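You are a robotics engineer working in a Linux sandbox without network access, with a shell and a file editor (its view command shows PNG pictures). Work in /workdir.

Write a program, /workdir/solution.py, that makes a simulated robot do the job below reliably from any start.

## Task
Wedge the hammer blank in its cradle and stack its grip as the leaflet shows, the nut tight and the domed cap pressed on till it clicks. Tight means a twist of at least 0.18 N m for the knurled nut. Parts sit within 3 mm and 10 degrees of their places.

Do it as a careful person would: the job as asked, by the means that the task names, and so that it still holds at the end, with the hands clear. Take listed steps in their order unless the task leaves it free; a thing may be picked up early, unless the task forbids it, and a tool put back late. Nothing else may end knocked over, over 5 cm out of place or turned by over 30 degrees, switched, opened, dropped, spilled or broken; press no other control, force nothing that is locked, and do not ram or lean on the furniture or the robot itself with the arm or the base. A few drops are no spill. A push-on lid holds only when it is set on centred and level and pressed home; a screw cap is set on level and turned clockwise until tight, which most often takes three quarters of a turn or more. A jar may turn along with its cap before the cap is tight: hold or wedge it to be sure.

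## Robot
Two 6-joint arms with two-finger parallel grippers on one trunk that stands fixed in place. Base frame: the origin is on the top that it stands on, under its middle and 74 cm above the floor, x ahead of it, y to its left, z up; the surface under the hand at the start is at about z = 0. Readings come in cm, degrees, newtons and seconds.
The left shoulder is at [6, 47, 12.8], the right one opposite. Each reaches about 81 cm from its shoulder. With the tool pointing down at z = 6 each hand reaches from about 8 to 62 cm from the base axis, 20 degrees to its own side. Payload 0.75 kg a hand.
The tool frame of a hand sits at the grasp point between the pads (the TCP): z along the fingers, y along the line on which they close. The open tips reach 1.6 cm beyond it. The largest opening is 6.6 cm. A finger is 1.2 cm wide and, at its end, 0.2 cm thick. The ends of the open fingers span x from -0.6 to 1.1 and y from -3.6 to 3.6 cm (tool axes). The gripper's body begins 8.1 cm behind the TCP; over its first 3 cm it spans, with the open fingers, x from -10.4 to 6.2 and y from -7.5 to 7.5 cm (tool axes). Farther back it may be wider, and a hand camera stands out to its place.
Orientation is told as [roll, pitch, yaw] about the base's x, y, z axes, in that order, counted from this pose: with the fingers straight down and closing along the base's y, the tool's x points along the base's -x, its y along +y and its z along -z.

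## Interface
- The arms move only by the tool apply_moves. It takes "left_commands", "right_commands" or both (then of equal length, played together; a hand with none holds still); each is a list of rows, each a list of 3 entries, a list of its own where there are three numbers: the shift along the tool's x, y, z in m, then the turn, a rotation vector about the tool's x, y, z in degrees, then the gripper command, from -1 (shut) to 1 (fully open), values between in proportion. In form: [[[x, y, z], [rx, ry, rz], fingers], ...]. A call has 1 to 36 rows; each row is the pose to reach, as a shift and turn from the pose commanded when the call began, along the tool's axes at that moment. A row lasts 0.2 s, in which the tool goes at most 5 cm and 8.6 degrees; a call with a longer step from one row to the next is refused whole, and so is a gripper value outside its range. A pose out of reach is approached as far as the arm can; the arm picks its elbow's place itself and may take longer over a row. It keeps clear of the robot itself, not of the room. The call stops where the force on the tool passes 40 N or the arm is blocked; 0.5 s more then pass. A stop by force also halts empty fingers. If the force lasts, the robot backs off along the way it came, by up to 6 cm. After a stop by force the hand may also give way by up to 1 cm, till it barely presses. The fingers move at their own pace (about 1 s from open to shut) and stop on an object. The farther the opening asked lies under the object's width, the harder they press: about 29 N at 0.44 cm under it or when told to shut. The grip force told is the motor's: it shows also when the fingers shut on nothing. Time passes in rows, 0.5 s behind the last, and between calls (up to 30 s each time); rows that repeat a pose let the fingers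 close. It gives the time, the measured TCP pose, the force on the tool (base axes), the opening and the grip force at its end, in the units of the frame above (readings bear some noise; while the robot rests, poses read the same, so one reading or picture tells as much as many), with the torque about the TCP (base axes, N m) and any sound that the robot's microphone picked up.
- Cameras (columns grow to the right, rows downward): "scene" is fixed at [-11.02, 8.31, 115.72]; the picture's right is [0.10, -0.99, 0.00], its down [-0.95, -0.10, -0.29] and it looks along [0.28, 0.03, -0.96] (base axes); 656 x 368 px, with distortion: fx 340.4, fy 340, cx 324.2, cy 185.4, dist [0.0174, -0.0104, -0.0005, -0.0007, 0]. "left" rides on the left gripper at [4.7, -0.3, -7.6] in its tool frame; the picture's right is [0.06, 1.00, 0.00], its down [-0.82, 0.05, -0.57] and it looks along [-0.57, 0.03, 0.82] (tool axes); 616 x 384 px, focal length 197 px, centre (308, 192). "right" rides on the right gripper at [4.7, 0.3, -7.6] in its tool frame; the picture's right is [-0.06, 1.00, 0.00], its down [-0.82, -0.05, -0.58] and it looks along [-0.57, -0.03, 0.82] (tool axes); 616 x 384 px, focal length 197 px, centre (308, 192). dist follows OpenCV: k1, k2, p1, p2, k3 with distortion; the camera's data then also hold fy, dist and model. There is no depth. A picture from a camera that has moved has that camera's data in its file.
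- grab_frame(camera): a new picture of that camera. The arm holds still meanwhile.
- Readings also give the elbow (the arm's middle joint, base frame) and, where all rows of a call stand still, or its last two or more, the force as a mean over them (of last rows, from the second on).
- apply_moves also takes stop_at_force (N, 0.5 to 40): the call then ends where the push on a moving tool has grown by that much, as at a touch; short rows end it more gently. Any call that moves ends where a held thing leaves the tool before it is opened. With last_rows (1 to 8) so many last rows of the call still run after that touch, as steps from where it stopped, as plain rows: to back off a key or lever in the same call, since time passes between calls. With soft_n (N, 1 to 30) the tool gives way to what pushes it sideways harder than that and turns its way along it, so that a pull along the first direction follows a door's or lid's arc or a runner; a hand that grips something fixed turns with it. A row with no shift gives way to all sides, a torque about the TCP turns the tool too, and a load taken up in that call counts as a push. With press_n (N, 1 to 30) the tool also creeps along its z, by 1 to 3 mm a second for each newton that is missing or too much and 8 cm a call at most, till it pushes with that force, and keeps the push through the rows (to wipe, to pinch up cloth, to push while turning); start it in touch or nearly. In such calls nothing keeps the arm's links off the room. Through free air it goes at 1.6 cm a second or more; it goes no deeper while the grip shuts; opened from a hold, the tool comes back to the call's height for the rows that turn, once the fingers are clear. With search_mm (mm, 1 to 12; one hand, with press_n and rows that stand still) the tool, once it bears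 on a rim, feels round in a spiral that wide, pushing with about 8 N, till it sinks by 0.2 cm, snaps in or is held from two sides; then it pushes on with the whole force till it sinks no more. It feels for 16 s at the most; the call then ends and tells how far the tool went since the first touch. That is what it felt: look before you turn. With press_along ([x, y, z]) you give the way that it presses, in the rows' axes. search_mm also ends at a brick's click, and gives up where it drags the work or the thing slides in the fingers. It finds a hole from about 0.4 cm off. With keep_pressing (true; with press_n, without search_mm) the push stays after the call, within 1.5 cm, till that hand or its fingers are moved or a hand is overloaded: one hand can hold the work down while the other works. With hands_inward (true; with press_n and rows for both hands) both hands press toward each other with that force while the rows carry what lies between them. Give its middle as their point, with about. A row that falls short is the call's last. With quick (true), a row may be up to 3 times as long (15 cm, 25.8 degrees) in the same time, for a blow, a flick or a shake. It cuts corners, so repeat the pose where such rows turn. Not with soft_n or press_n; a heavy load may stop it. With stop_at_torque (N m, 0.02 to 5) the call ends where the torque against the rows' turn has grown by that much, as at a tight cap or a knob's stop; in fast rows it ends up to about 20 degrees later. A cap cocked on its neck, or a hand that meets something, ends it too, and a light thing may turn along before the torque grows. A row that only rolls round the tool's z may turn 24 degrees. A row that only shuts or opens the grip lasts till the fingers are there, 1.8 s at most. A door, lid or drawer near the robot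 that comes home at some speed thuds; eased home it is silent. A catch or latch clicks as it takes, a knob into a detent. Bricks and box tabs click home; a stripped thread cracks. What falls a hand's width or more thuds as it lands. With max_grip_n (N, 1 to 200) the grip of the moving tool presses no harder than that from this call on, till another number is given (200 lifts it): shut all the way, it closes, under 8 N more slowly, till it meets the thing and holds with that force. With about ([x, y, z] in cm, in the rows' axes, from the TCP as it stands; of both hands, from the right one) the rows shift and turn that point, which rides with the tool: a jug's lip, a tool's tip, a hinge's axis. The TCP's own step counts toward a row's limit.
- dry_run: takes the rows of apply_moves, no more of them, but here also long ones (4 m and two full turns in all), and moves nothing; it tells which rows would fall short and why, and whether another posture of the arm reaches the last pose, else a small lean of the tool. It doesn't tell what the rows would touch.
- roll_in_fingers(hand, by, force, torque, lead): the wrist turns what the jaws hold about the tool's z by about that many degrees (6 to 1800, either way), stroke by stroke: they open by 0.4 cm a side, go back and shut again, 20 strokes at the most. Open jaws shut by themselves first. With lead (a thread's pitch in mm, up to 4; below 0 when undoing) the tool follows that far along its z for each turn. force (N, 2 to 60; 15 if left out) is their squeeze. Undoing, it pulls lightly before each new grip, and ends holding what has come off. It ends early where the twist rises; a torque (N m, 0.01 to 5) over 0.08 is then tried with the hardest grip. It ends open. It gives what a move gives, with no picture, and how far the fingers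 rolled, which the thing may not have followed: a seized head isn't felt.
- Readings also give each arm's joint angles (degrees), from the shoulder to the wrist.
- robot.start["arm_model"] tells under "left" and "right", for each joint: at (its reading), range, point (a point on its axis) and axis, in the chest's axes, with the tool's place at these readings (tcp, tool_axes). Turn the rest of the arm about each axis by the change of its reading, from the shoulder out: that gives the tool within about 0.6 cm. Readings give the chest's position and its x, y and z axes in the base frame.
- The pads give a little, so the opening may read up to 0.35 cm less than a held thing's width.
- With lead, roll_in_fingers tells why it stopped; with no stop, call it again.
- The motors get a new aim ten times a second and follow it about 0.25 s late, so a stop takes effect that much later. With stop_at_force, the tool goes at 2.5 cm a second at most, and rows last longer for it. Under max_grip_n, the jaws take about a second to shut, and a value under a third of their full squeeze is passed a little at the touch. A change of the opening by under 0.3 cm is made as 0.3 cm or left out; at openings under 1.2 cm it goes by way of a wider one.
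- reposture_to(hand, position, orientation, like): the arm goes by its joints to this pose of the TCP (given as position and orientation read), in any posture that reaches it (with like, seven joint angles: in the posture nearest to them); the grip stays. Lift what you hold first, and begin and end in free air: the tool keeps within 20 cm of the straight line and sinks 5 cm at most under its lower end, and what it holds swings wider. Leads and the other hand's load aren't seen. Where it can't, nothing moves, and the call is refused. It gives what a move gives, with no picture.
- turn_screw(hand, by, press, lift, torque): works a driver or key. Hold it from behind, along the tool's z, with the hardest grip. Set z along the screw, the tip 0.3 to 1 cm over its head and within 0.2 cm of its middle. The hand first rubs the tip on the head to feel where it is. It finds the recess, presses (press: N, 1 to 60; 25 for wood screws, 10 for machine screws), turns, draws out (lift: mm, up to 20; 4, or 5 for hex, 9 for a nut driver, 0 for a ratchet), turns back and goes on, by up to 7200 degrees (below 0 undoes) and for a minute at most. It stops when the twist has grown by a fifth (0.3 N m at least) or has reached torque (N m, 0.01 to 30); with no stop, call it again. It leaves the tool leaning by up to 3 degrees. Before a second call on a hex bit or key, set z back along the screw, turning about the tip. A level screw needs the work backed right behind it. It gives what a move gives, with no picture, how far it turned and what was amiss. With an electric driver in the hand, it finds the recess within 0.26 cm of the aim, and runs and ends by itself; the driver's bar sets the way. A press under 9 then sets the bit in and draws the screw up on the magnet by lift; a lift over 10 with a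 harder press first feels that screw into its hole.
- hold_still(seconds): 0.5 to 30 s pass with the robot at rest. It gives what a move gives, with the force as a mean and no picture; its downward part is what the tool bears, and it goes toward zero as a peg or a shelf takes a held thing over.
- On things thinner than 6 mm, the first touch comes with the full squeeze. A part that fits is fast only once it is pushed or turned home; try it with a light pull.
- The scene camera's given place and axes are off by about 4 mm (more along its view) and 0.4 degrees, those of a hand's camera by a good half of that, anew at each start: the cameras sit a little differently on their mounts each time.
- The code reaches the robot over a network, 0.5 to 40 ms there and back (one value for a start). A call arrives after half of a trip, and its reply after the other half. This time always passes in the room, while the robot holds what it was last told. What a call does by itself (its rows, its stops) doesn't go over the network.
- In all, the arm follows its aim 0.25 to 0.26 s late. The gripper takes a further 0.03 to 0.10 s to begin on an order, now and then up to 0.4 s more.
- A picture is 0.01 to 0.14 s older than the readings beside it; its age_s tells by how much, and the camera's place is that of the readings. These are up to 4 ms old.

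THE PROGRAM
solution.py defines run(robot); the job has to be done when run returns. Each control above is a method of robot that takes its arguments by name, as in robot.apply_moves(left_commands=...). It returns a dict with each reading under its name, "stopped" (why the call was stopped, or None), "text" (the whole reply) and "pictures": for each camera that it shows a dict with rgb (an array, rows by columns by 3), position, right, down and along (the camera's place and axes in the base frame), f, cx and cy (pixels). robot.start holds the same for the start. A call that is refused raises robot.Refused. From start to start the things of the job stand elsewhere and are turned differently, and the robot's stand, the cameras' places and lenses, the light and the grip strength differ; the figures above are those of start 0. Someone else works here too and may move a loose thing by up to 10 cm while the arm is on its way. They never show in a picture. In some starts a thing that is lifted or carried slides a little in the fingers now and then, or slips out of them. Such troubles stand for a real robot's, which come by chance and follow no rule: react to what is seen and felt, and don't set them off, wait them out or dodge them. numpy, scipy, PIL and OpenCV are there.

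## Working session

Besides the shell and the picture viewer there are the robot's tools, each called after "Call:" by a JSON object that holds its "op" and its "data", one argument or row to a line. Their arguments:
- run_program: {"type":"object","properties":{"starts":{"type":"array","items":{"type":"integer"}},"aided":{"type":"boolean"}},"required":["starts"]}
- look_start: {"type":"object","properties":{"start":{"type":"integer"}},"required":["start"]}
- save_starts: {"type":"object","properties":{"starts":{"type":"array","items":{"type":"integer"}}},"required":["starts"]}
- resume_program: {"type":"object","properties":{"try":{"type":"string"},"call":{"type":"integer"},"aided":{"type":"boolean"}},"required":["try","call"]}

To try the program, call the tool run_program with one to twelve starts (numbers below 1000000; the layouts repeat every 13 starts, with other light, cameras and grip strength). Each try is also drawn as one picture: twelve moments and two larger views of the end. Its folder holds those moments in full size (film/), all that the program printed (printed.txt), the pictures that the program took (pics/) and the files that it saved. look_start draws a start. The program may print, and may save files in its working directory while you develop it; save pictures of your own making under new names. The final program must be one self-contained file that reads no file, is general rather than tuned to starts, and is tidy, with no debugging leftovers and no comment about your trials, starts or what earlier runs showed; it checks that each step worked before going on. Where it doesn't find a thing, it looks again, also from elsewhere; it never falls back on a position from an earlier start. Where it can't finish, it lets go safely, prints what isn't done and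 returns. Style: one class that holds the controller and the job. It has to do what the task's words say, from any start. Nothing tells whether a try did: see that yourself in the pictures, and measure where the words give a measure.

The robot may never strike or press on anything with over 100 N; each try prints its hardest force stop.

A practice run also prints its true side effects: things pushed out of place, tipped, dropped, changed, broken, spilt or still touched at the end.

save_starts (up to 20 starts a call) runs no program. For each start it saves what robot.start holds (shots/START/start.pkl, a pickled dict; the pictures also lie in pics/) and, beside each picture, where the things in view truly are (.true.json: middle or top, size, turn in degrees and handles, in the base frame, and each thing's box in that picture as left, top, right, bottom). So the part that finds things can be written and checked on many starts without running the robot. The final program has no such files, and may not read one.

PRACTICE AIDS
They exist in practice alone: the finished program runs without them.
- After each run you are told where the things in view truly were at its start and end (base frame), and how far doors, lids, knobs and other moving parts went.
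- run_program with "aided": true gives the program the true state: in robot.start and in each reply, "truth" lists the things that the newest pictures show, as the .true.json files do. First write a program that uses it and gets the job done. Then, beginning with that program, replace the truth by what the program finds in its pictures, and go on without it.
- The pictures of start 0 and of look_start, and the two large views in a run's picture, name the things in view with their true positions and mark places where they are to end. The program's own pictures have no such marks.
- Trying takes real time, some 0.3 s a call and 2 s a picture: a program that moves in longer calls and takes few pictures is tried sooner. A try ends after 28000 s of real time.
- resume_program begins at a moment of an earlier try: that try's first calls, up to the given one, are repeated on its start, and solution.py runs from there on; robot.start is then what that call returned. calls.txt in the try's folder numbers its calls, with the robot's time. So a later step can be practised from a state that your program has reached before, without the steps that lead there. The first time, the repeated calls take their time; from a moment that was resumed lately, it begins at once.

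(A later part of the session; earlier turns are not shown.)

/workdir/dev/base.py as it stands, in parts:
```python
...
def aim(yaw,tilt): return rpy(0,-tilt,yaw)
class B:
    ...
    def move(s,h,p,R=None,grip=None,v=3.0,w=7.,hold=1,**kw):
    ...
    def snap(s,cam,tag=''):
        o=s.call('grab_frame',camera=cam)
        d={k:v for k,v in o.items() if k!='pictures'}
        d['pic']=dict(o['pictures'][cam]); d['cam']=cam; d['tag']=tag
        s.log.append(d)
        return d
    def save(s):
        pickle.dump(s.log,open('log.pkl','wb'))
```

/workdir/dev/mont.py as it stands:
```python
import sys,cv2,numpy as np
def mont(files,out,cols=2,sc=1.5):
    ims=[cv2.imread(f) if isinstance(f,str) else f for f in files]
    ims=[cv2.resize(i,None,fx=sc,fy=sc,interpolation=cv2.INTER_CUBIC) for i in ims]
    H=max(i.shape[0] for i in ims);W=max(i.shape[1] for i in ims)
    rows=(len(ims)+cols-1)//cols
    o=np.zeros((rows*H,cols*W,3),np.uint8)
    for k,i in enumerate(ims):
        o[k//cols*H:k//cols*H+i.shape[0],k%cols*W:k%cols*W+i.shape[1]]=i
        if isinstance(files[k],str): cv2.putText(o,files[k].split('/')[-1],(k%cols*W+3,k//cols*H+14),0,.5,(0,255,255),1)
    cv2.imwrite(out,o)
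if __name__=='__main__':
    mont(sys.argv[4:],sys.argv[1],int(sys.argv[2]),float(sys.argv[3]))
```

View /workdir/tmp/a.png

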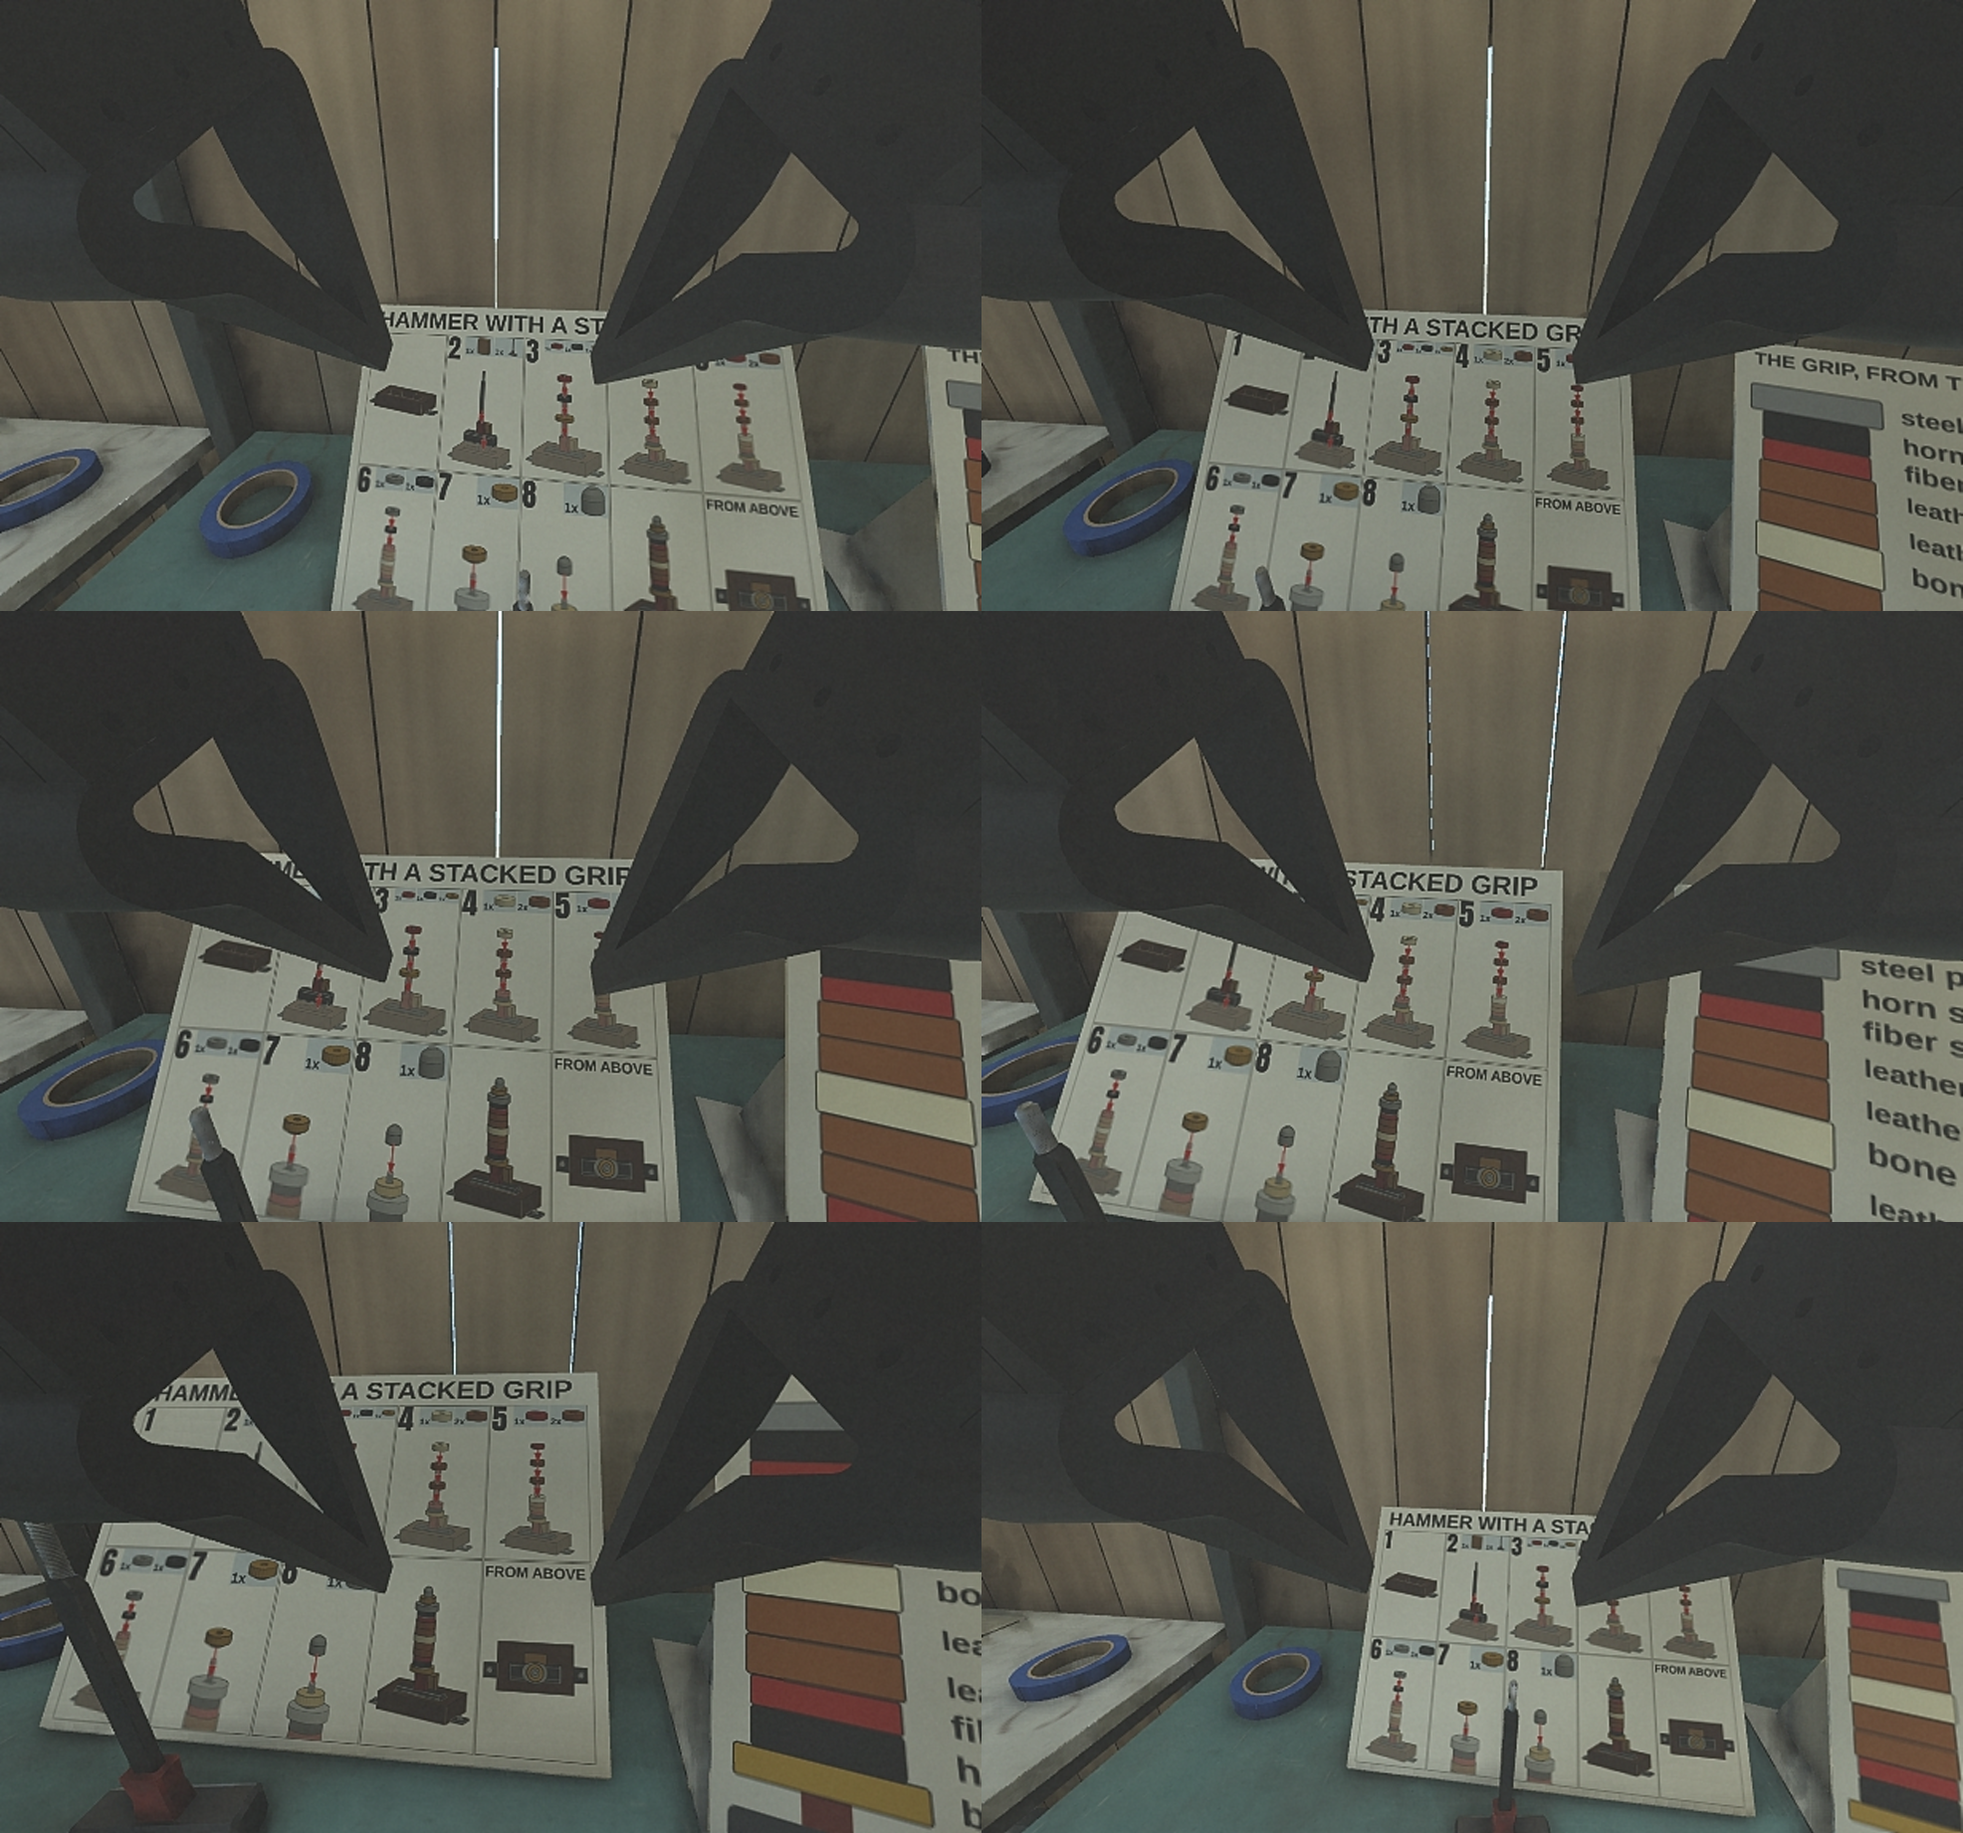

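View /workdir/tmp/b.png

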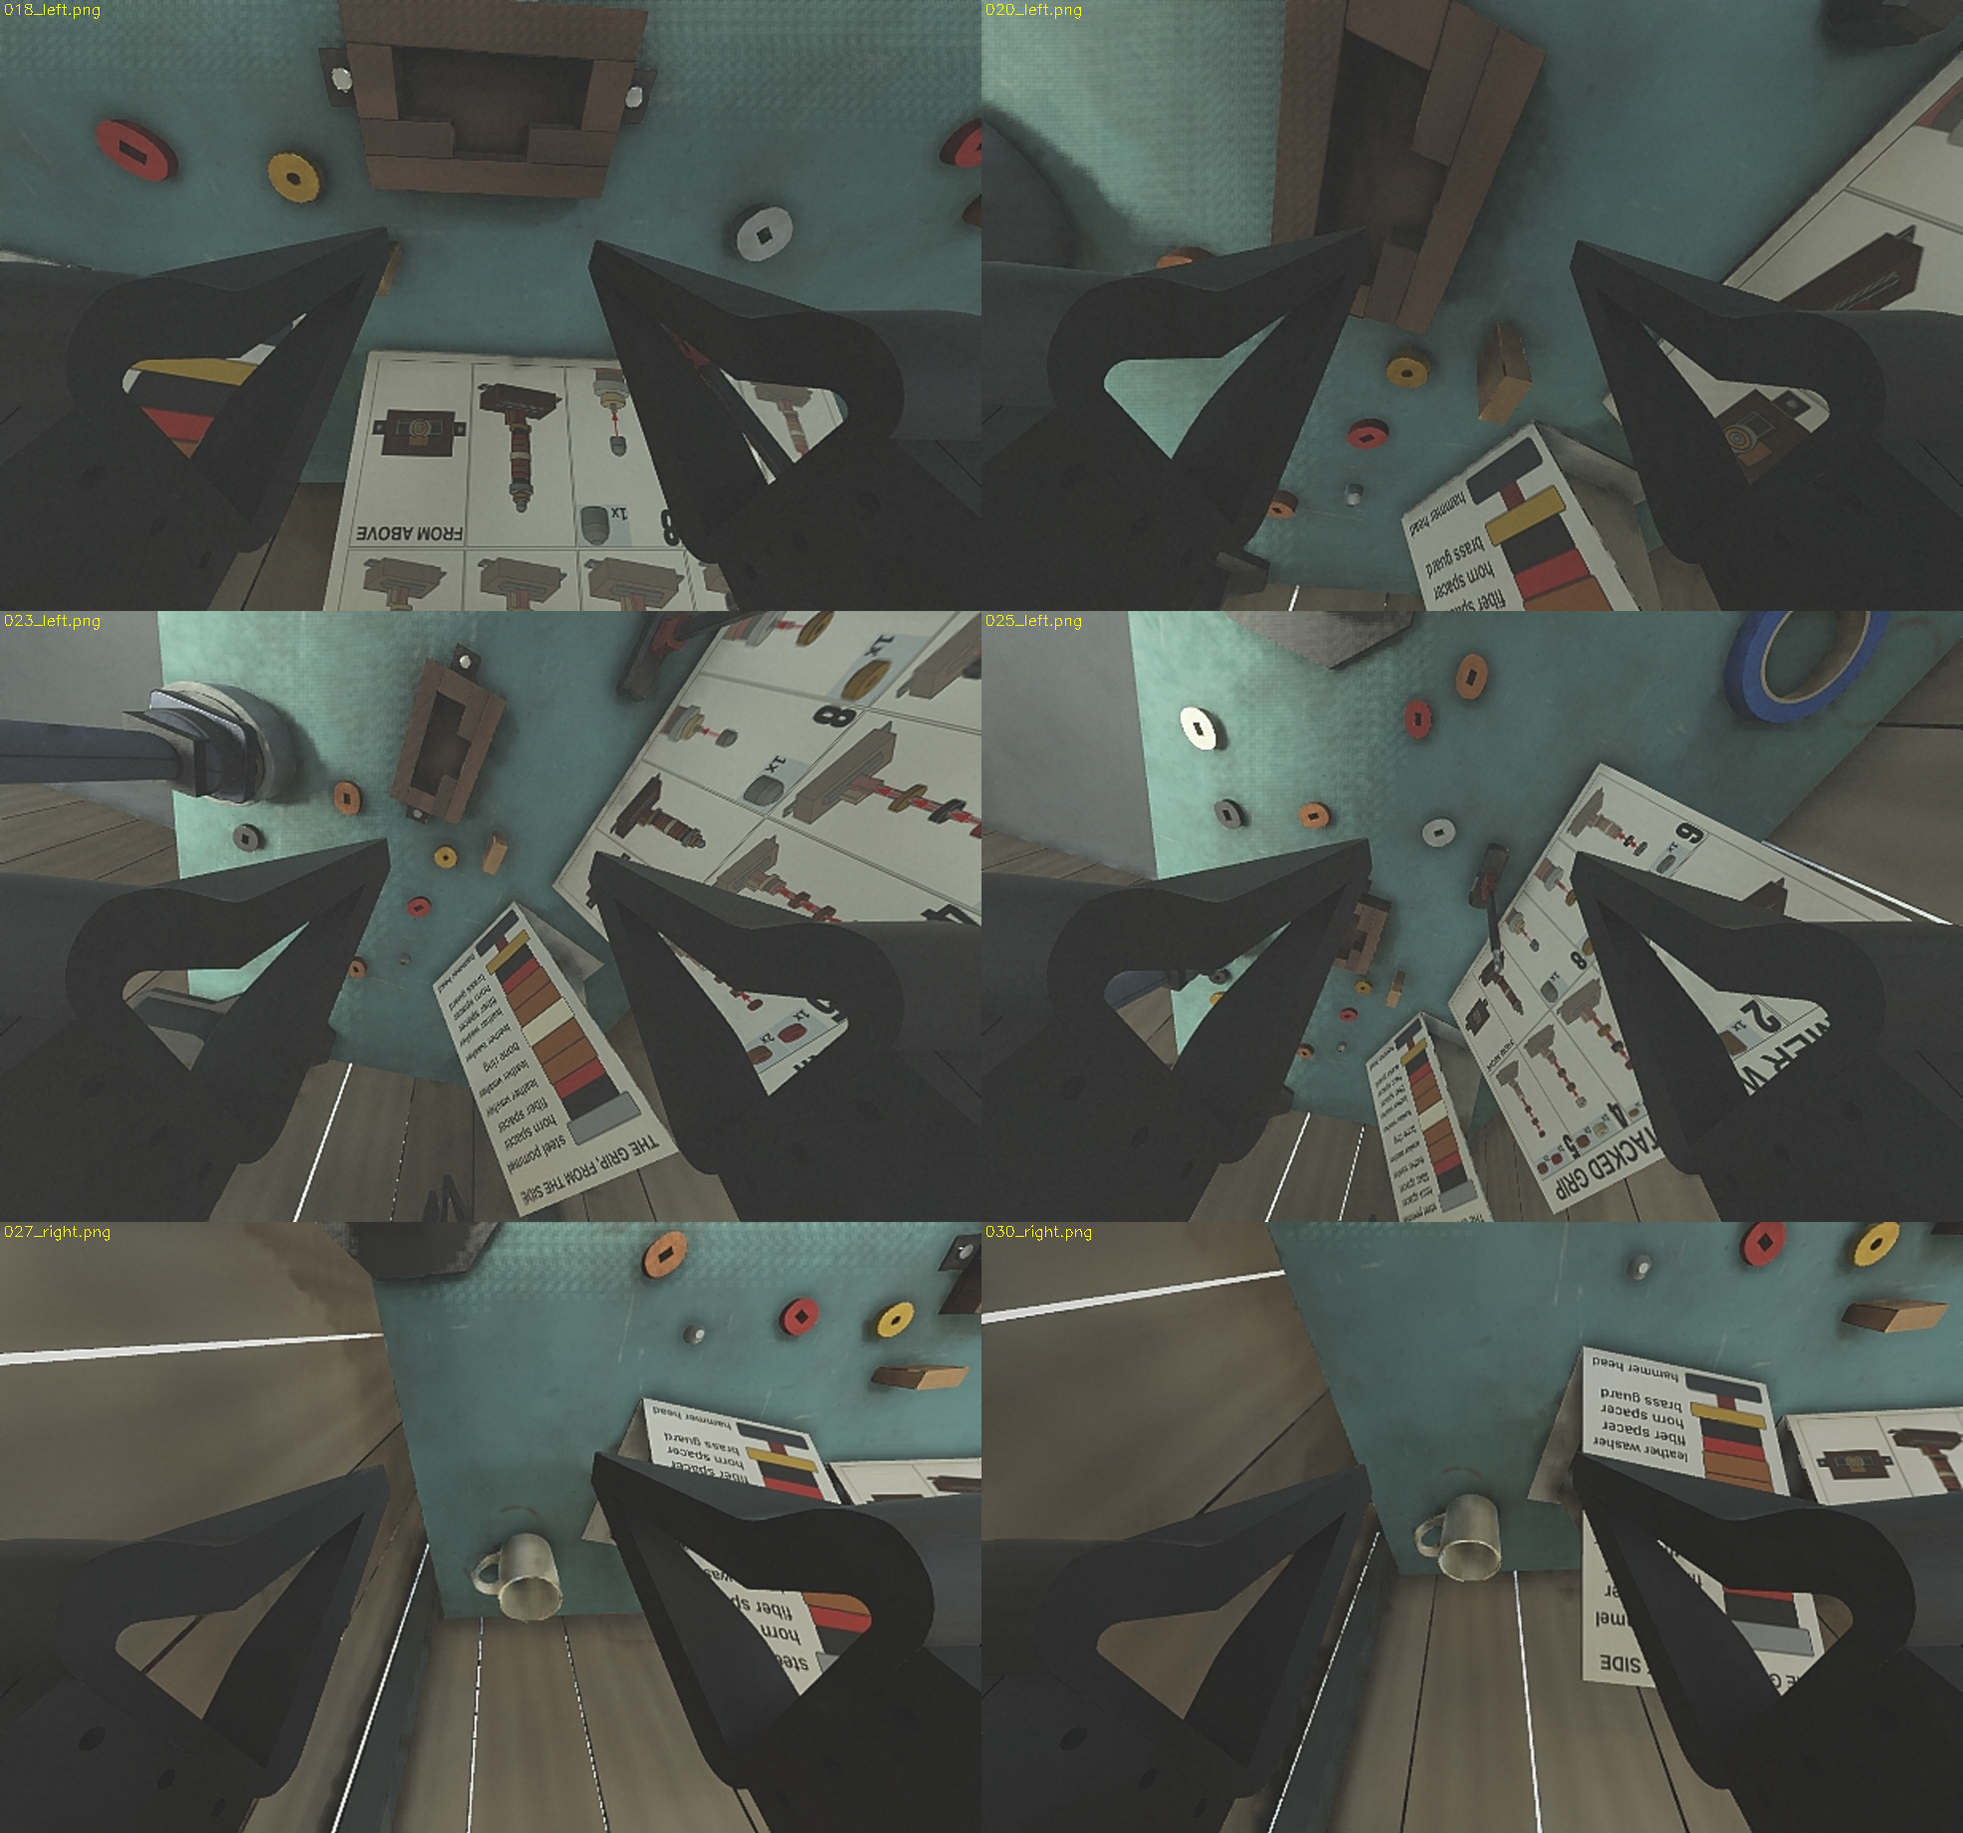

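View /workdir/tmp/c.png

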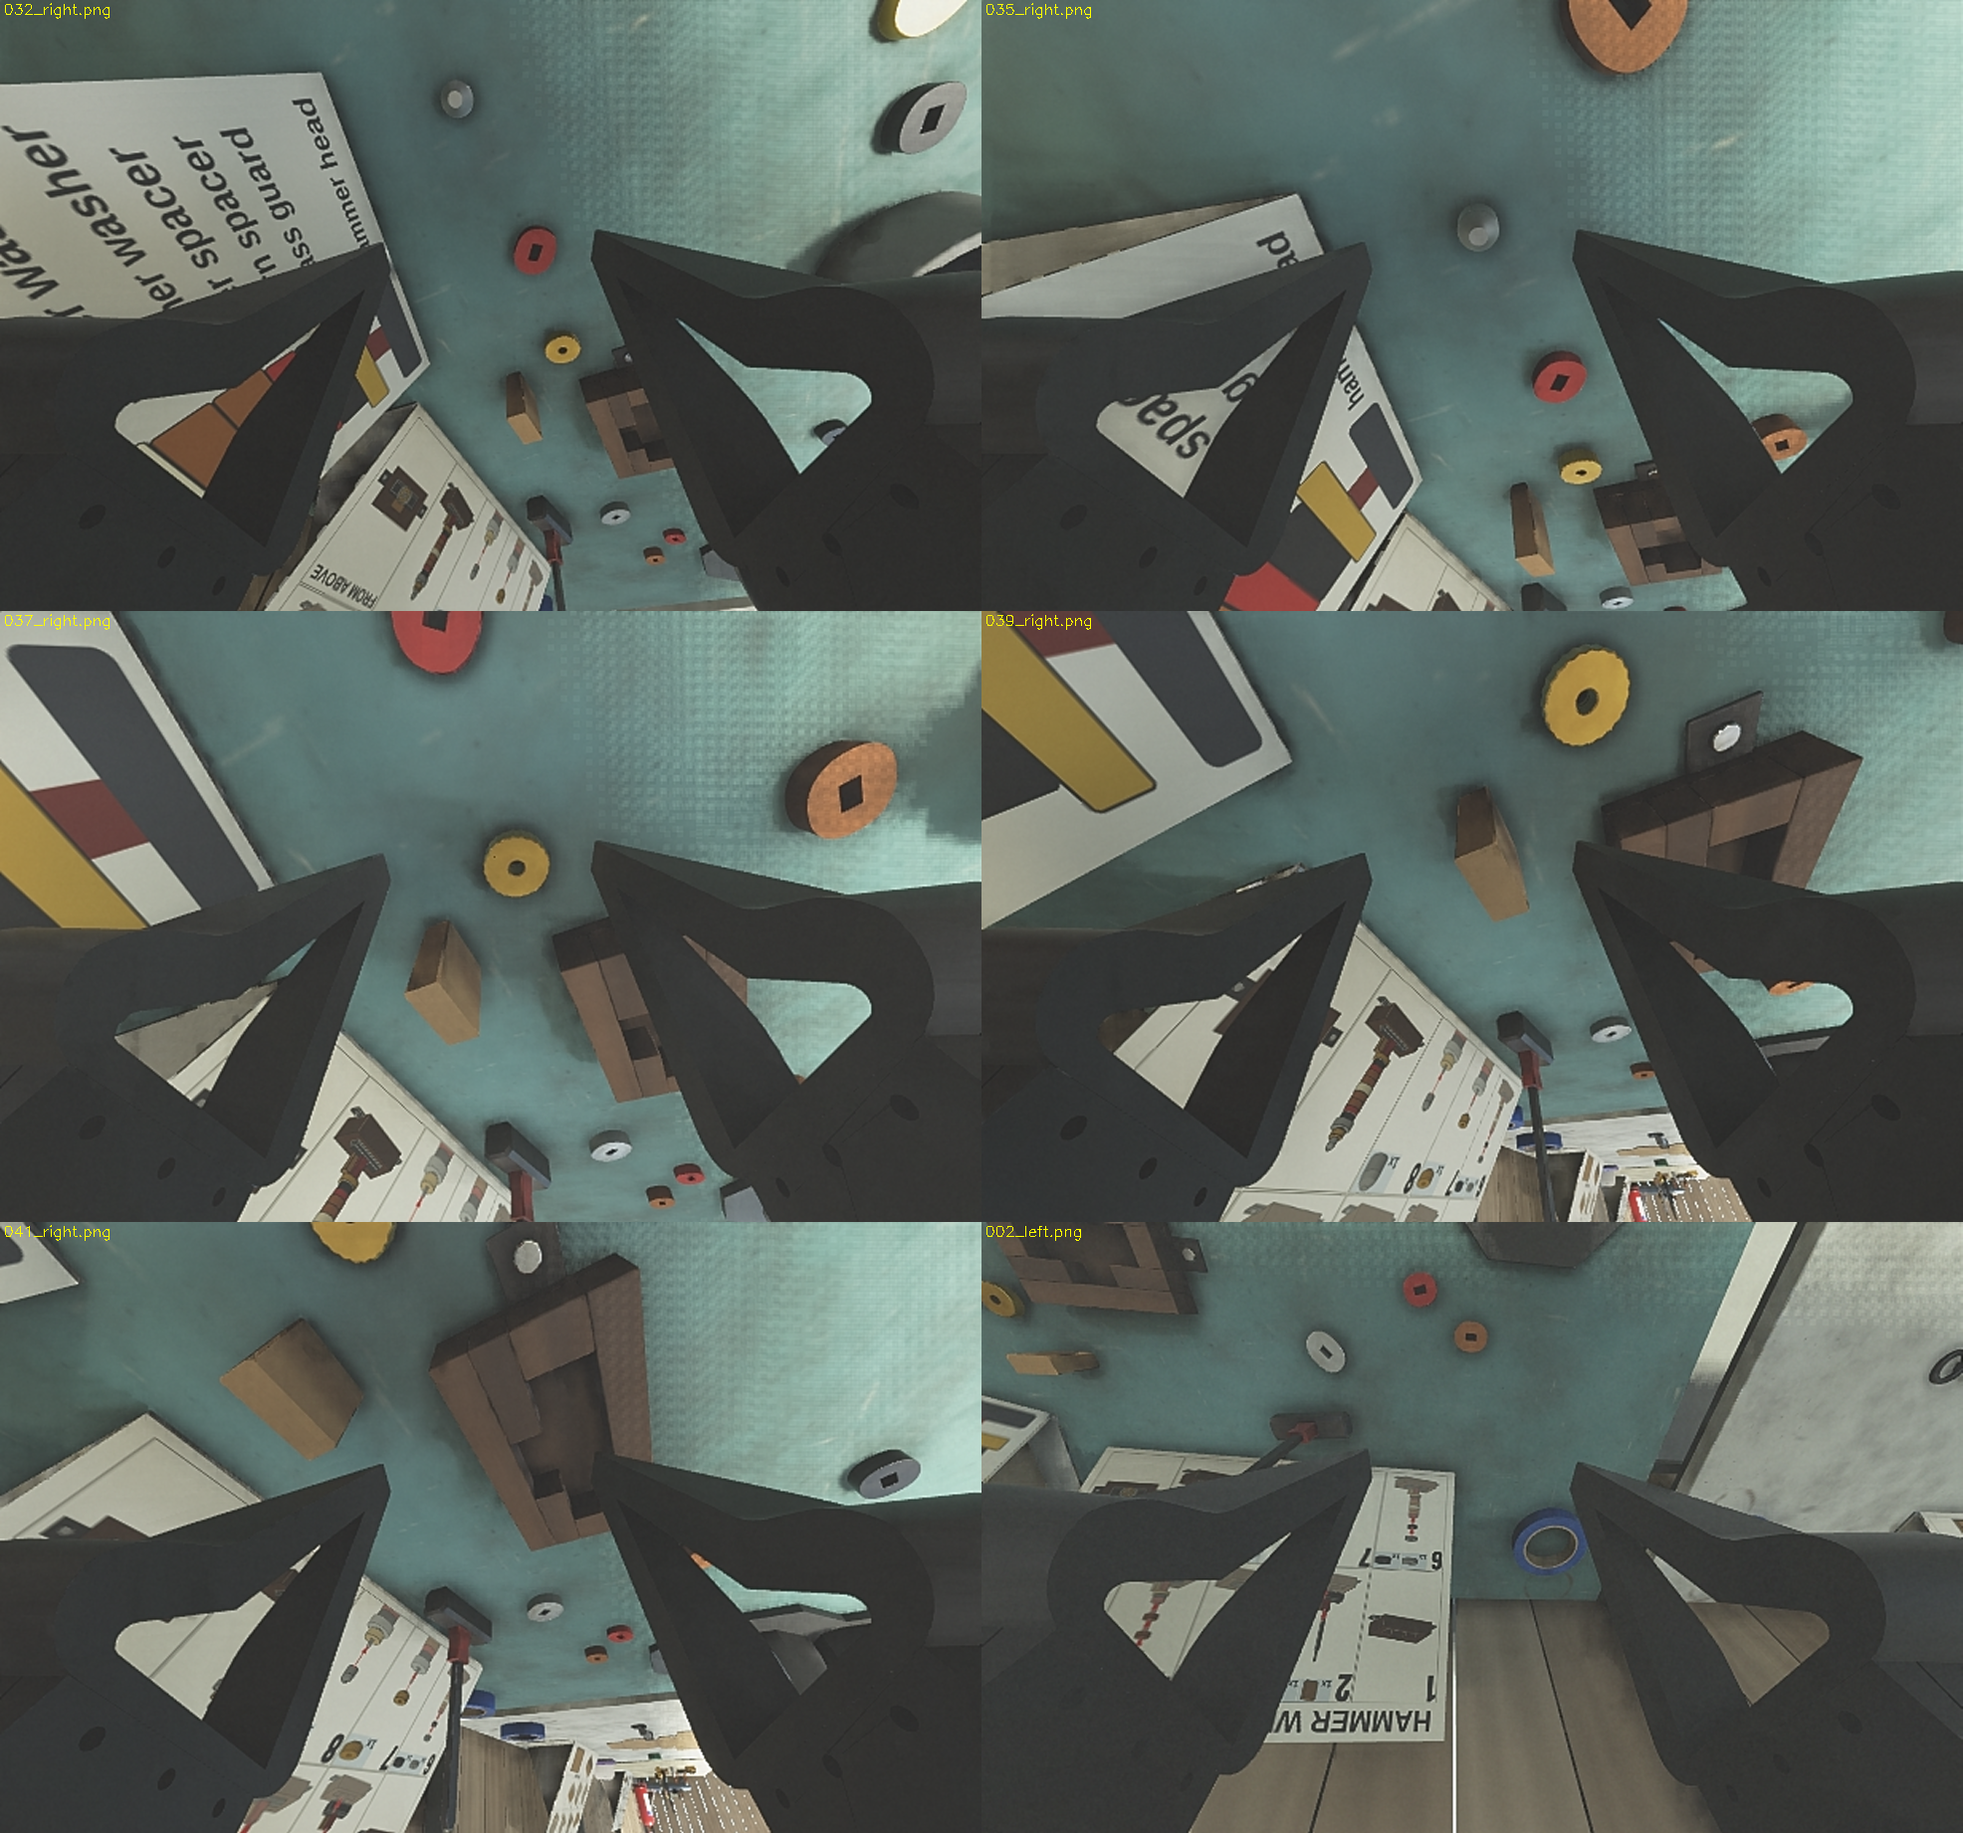

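```bash
cd /workdir; cat > dev/e1.py <<'E'
def run(robot):
    b=B(robot)
    # leaflet close-ups
    b.move('left',[31,30,30],aim(0,25))
    b.move('left',[38,28,24],aim(0,25)); b.snap('left')
    b.move('left',[38,33,24],aim(0,25)); b.snap('left')
    b.move('left',[36,30,26],aim(0,25))
    b.move('left',[36,14,26],aim(0,25))
    b.move('left',[38,14,23],aim(0,25)); b.snap('left')
    b.move('left',[35,7,13],aim(0,25)); b.snap('left')
    b.move('left',[34,7,9],aim(0,20)); b.snap('left')
    b.move('left',[27,7,12],aim(0,0)); b.snap('left')
    b.move('left',[24,7,9],aim(0,0)); b.snap('left')
    b.move('left',[20,15,12],aim(-45,0))
    b.move('left',[20,15,9],aim(-90,-15)); b.snap('left')
    b.move('left',[18,7,10],aim(-90,-15)); b.snap('left')
    b.move('left',[18,20,20],aim(-45,0))
    b.move('left',[22,23,20],aim(0,45)); b.snap('left')
    b.move('left',[29,23.6,21],aim(0,45)); b.snap('left')
    b.move('left',[29,23.6,12],aim(0,45)); b.snap('left')
    b.move('left',[28,23.6,6],aim(0,35)); b.snap('left')
    b.move('left',[24,30,26],aim(0,35))
    b.move('left',[31,27,24],aim(-75,35)); b.snap('left')
    b.move('left',[32,28,20],aim(-85,45)); b.snap('left')
    b.move('left',[32,30,12],aim(-85,45)); b.snap('left')
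    b.move('left',[32,30,6],aim(-85,35)); b.snap('left')
    b.move('left',[28,36,26],aim(-45,0))
    b.move('right',[25,-42,15],aim(30,0))
    b.move('right',[22,-25,10],aim(70,20))
    b.move('right',[22.6,-22,3],aim(80,30)); b.snap('right')
    b.move('right',[22.6,-12,3],aim(90,30)); b.snap('right')
    b.move('right',[22.6,-4,4],aim(90,30)); b.snap('right')
    b.move('right',[26.5,-4,5],aim(90,30)); b.snap('right')
    b.move('right',[27.5,-1,7],aim(90,30)); b.snap('right')
    b.save()
E
cat dev/base.py dev/e1.py > solution.py
```

```text
(no output)
```

Call:
{"op": "run_program", "data": {
  "starts": [0],
  "aided": true
}}

```text
start 0: the program ran to its end; ended at 52 s after 53 calls; force stops 0; side effects: none; picture: runs/003_start0/film.png
truly, at the start (base frame, cm): forged hammer blank middle [32.8, 23.6, 9.4], turned -85.0 degrees; oak wedge middle [27.5, 0.5, 2.3], turned -88.0 degrees; brass guard middle [1.3, -15.9, 0.4], turned -136.0 degrees; horn spacer middle [1.9, 18.5, 0.5], turned -65.0 degrees; fiber spacer middle [21.9, -11.4, 0.4], turned -127.0 degrees; leather washer middle [22.6, 41.6, 0.6], turned -90.0 degrees; leather washer middle [10.6, -0.8, 0.6], turned -78.0 degrees; bone ring middle [-0.7, 26.7, 0.6], turned -66.0 degrees; leather washer middle [16.4, -25.2, 0.6], turned -62.0 degrees; leather washer middle [11.1, 22.4, 0.6], turned -142.0 degrees; fiber spacer middle [19.0, 36.3, 0.4], turned -75.0 degrees; horn spacer middle [0.9, -10.0, 0.5], turned -97.0 degrees; steel pommel middle [25.0, 26.4, 0.5], turned -134.0 degrees; knurled nut middle [22.7, -2.9, 0.6], turned -61.0 degrees; domed cap middle [22.6, -20.9, 0.8], turned -70.0 degrees; mug middle [49.0, -39.5, 4.8], turned -99.0 degrees
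truly, at the end (base frame, cm): forged hammer blank middle [32.8, 23.6, 9.4], turned -85.0 degrees; oak wedge middle [27.5, 0.5, 2.3], turned -88.0 degrees; brass guard middle [1.3, -15.9, 0.4], turned -136.0 degrees; horn spacer middle [1.9, 18.5, 0.5], turned -65.0 degrees; fiber spacer middle [21.9, -11.4, 0.4], turned -127.0 degrees; leather washer middle [22.6, 41.6, 0.6], turned -90.0 degrees; leather washer middle [10.6, -0.8, 0.6], turned -78.0 degrees; bone ring middle [-0.7, 26.7, 0.6], turned -66.0 degrees; leather washer middle [16.4, -25.2, 0.6], turned -62.0 degrees; leather washer middle [11.1, 22.4, 0.6], turned -142.0 degrees; fiber spacer middle [19.0, 36.3, 0.4], turned -75.0 degrees; horn spacer middle [0.9, -10.0, 0.5], turned -97.0 degrees; steel pommel middle [25.0, 26.4, 0.5], turned -134.0 degrees; knurled nut middle [22.7, -2.9, 0.6], turned -61.0 degrees; domed cap middle [22.6, -20.9, 0.8], turned -70.0 degrees; grip chart middle [40.1, -17.6, 13.3], turned -105.0 degrees
.59 None t 10.4
left to [34  7  9] -> [34.03, 6.82, 8.85] [0.2, -20.3, 0.1] [0.0, -1.4, 3.2] 6.59 None t 11.6
left to [27  7 12] -> [26.86, 7.23, 10.62] [1.6, 0.9, 0.1] [-0.5, -0.3, -3.9] 6.59 None t 13.0
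left to [24  7  9] -> [24.18, 6.69, 9.37] [-0.6, -0.5, -0.3] [4.7, -8.1, 0.9] 6.59 None t 14.2
left to [20 15 12] -> [20.01, 15.07, 12.24] [-0.3, -0.5, -44.4] [3.1, -6.6, 0.6] 6.59 None t 16.4
left to [20 15  9] -> [19.78, 15.29, 9.28] [0.3, 15.0, -89.7] [-2.4, 6.3, -0.8] 6.59 None t 18.5
left to [18  7 10] -> [17.97, 7.08, 10.15] [0.0, 15.2, -90.7] [-3.0, 7.4, -1.0] 6.59 None t 19.9
left to [18 20 20] -> [17.9, 19.67, 19.7] [-0.2, -0.1, -45.7] [2.8, -5.9, 1.9] 6.59 None t 22.1
left to [22 23 20] -> [22.05, 23.21, 20.41] [-1.0, -45.0, 1.3] [1.3, -0.4, 2.8] 6.59 None t 24.9
left to [29.  23.6 21. ] -> [28.79, 23.85, 20.59] [0.7, -44.7, -0.3] [-2.4, 5.2, -2.4] 6.59 None t 26.2
left to [29.  23.6 12. ] -> [29.13, 23.07, 12.44] [-0.8, -45.0, 0.4] [0.2, -0.5, 3.5] 6.59 None t 27.6
left to [28.  23.6  6. ] -> [28.27, 23.54, 6.24] [-0.5, -35.6, 0.4] [-1.1, -0.8, 2.5] 6.59 None t 29.0
left to [24 30 26] -> [24.0, 30.16, 25.05] [1.6, -34.3, -0.8] [0.0, -0.5, -4.4] 6.59 None t 31.4
left to [31 27 24] -> [30.61, 26.9, 24.17] [-0.5, -35.7, -74.9] [-4.8, 1.1, -3.9] 6.59 None t 34.4
left to [32 28 20] -> [32.29, 27.93, 20.71] [0.6, -45.1, -85.5] [1.1, -0.7, 3.7] 6.59 None t 35.6
left to [32 30 12] -> [32.02, 29.86, 12.06] [0.6, -45.1, -85.5] [0.8, -1.2, 2.9] 6.59 None t 37.0
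left to [32 30  6] -> [32.18, 30.23, 6.03] [0.0, -35.4, -84.7] [1.2, 0.3, 2.3] 6.59 None t 38.4
left to [28 36 26] -> [27.95, 36.06, 25.36] [-0.2, 0.9, -45.0] [-3.7, 3.4, -5.0] 6.59 None t 40.8
right to [ 25 -42  15] -> [25.27, -42.14, 15.06] [-0.1, -0.2, 29.3] [4.9, 0.3, 1.9] 6.59 None t 42.7
right to [ 22 -25  10] -> [23.19, -32.13, 11.92] [1.0, -11.3, 53.5] [1.0, 2.0, -2.9] 6.59 stopped in row 6 (right hand): the arm was blocked; the commanded pose is now the measured one t 44.4
right to [ 22.6 -22.    3. ] -> [23.45, -21.92, 3.92] [-0.7, -31.0, 79.4] [0.7, 0.4, 3.5] 6.59 None t 46.2
right to [ 22.6 -12.    3. ] -> [22.17, -12.57, 2.56] [0.2, -29.4, 90.0] [-2.7, -5.2, 1.2] 6.59 None t 47.8
right to [22.6 -4.   4. ] -> [22.49, -4.08, 3.8] [0.4, -29.5, 89.6] [-2.3, -5.4, 2.1] 6.59 None t 49.2
right to [26.5 -4.   5. ] -> [26.18, -3.88, 4.87] [0.3, -29.8, 90.3] [-4.5, -5.2, 1.0] 6.59 None t 50.4
right to [27.5 -1.   7. ] -> [27.85, -1.2, 7.09] [-0.6, -30.3, 90.1] [-3.3, -7.5, 0.5] 6.59 None t 51.5
```

```bash
cd /workdir; python3 - <<'E'
import cv2,sys,pickle
sys.path.insert(0,'dev')
from mont import mont
L=pickle.load(open('runs/003_start0/log.pkl','rb'))
I=[d['pic']['rgb'][::-1,::-1,::-1].copy() for d in L]
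print(len(I))
mont(I[:6],'tmp/a.png',2,1.6)
mont(I[6:12],'tmp/b.png',2,1.6)
mont(I[12:18],'tmp/c.png',2,1.6)
mont(I[18:],'tmp/d.png',2,1.6)
print(L[0]['truth'])
E
cat runs/003_start0/printed.txt | head
```

```text
22
[{'name': 'forged hammer blank', 'centre': [32.8, 23.6, 9.4], 'size': [8.5, 2.6, 18.8], 'yaw': -85.0, 'tilt': 0, 'foot_top_z': [0.0, 18.8]}, {'name': 'oak wedge', 'centre': [27.5, 0.5, 2.3], 'size': [3.6, 1.6, 4.6], 'yaw': -88.0, 'tilt': 0, 'foot_top_z': [0.0, 4.6]}, {'name': 'brass guard', 'centre': [1.3, -15.9, 0.4], 'size': [4.0, 3.0, 0.8], 'yaw': -136.0, 'tilt': 0, 'foot_top_z': [0.0, 0.8]}, {'name': 'horn spacer', 'centre': [1.9, 18.5, 0.5], 'size': [3.2, 2.6, 1.0], 'yaw': -65.0, 'tilt': 0, 'foot_top_z': [0.0, 1.0]}, {'name': 'fiber spacer', 'centre': [21.9, -11.4, 0.4], 'size': [3.2, 2.6, 0.8], 'yaw': -127.0, 'tilt': 0, 'foot_top_z': [0.0, 0.8]}, {'name': 'leather washer', 'centre': [22.6, 41.6, 0.6], 'size': [3.4, 2.7, 1.1], 'yaw': -90.0, 'tilt': 0, 'foot_top_z': [0.0, 1.1]}, {'name': 'leather washer', 'centre': [10.6, -0.8, 0.6], 'size': [3.4, 2.7, 1.1], 'yaw': -78.0, 'tilt': 0, 'foot_top_z': [0.0, 1.1]}, {'name': 'bone ring', 'centre': [-0.7, 26.7, 0.6], 'size': [3.6, 2.9, 1.2], 'yaw': -66.0, 'tilt': 0, 'foot_top_z': [0.0, 1.2]}, {'name': 'leather washer', 'centre': [16.4, -25.2, 0.6], 'size': [3.4, 2.7, 1.1], 'yaw': -62.0, 'tilt': 0, 'foot_top_z': [0.0, 1.1]}, {'name': 'leather washer', 'centre': [11.1, 22.4, 0.6], 'size': [3.4, 2.7, 1.1], 'yaw': -142.0, 'tilt': 0, 'foot_top_z': [0.0, 1.1]}, {'name': 'fiber spacer', 'centre': [19.0, 36.3, 0.4], 'size': [3.2, 2.6, 0.8], 'yaw': -75.0, 'tilt': 0, 'foot_top_z': [0.0, 0.8]}, {'name': 'horn spacer', 'centre': [0.9, -10.0, 0.5], 'size': [3.2, 2.6, 1.0], 'yaw': -97.0, 'tilt': 0, 'foot_top_z': [0.0, 1.0]},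 {'name': 'steel pommel', 'centre': [25.0, 26.4, 0.5], 'size': [4.0, 3.2, 1.0], 'yaw': -134.0, 'tilt': 0, 'foot_top_z': [0.0, 1.0]}, {'name': 'knurled nut', 'centre': [22.7, -2.9, 0.6], 'size': [2.7, 2.7, 1.2], 'yaw': -61.0, 'tilt': 0, 'foot_top_z': [0.0, 1.2]}, {'name': 'domed cap', 'centre': [22.6, -20.9, 0.8], 'size': [1.6, 1.6, 1.6], 'yaw': -70.0, 'tilt': 0, 'foot_top_z': [0.0, 1.6]}, {'name': 'leaflet', 'centre': [47.3, 19.3, 13.3], 'size': [42.0, 19.3, 26.5], 'yaw': -92.0, 'tilt': 0, 'foot_top_z': [0.0, 26.5]}]
left to [31 30 30] -> [30.97, 30.21, 29.38] [1.1, -24.5, -0.4] [0.1, 0.7, -2.6] 6.59 None t 1.5
left to [38 28 24] -> [37.92, 27.7, 24.36] [-0.5, -25.0, 0.2] [-6.1, 3.1, -4.0] 6.59 None t 3.1
left to [38 33 24] -> [38.27, 32.75, 24.1] [-0.2, -25.3, 0.0] [4.3, -4.4, 2.7] 6.59 None t 4.3
left to [36 30 26] -> [35.87, 30.41, 25.59] [0.6, -24.5, -0.2] [0.0, 1.6, -3.0] 6.59 None t 5.5
left to [36 14 26] -> [35.93, 14.11, 26.52] [-0.1, -25.6, 0.1] [-3.4, 7.2, -4.2] 6.59 None t 7.4
left to [38 14 23] -> [38.09, 13.56, 23.74] [-0.9, -25.6, 0.4] [0.2, -1.0, 2.8] 6.59 None t 8.6
left to [35  7 13] -> [35.2, 7.36, 12.88] [0.3, -24.7, -0.3] [-0.2, -0.4, 2.1] 6.59 None t 10.4
left to [34  7  9] -> [34.03, 6.82, 8.85] [0.2, -20.3, 0.1] [0.0, -1.4, 3.2] 6.59 None t 11.6
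left to [27  7 12] -> [26.86, 7.23, 10.62] [1.6, 0.9, 0.1] [-0.5, -0.3, -3.9] 6.59 None t 13.0
left to [24  7  9] -> [24.18, 6.69, 9.37] [-0.6, -0.5, -0.3] [4.7, -8.1, 0.9] 6.59 None t 14.2
```

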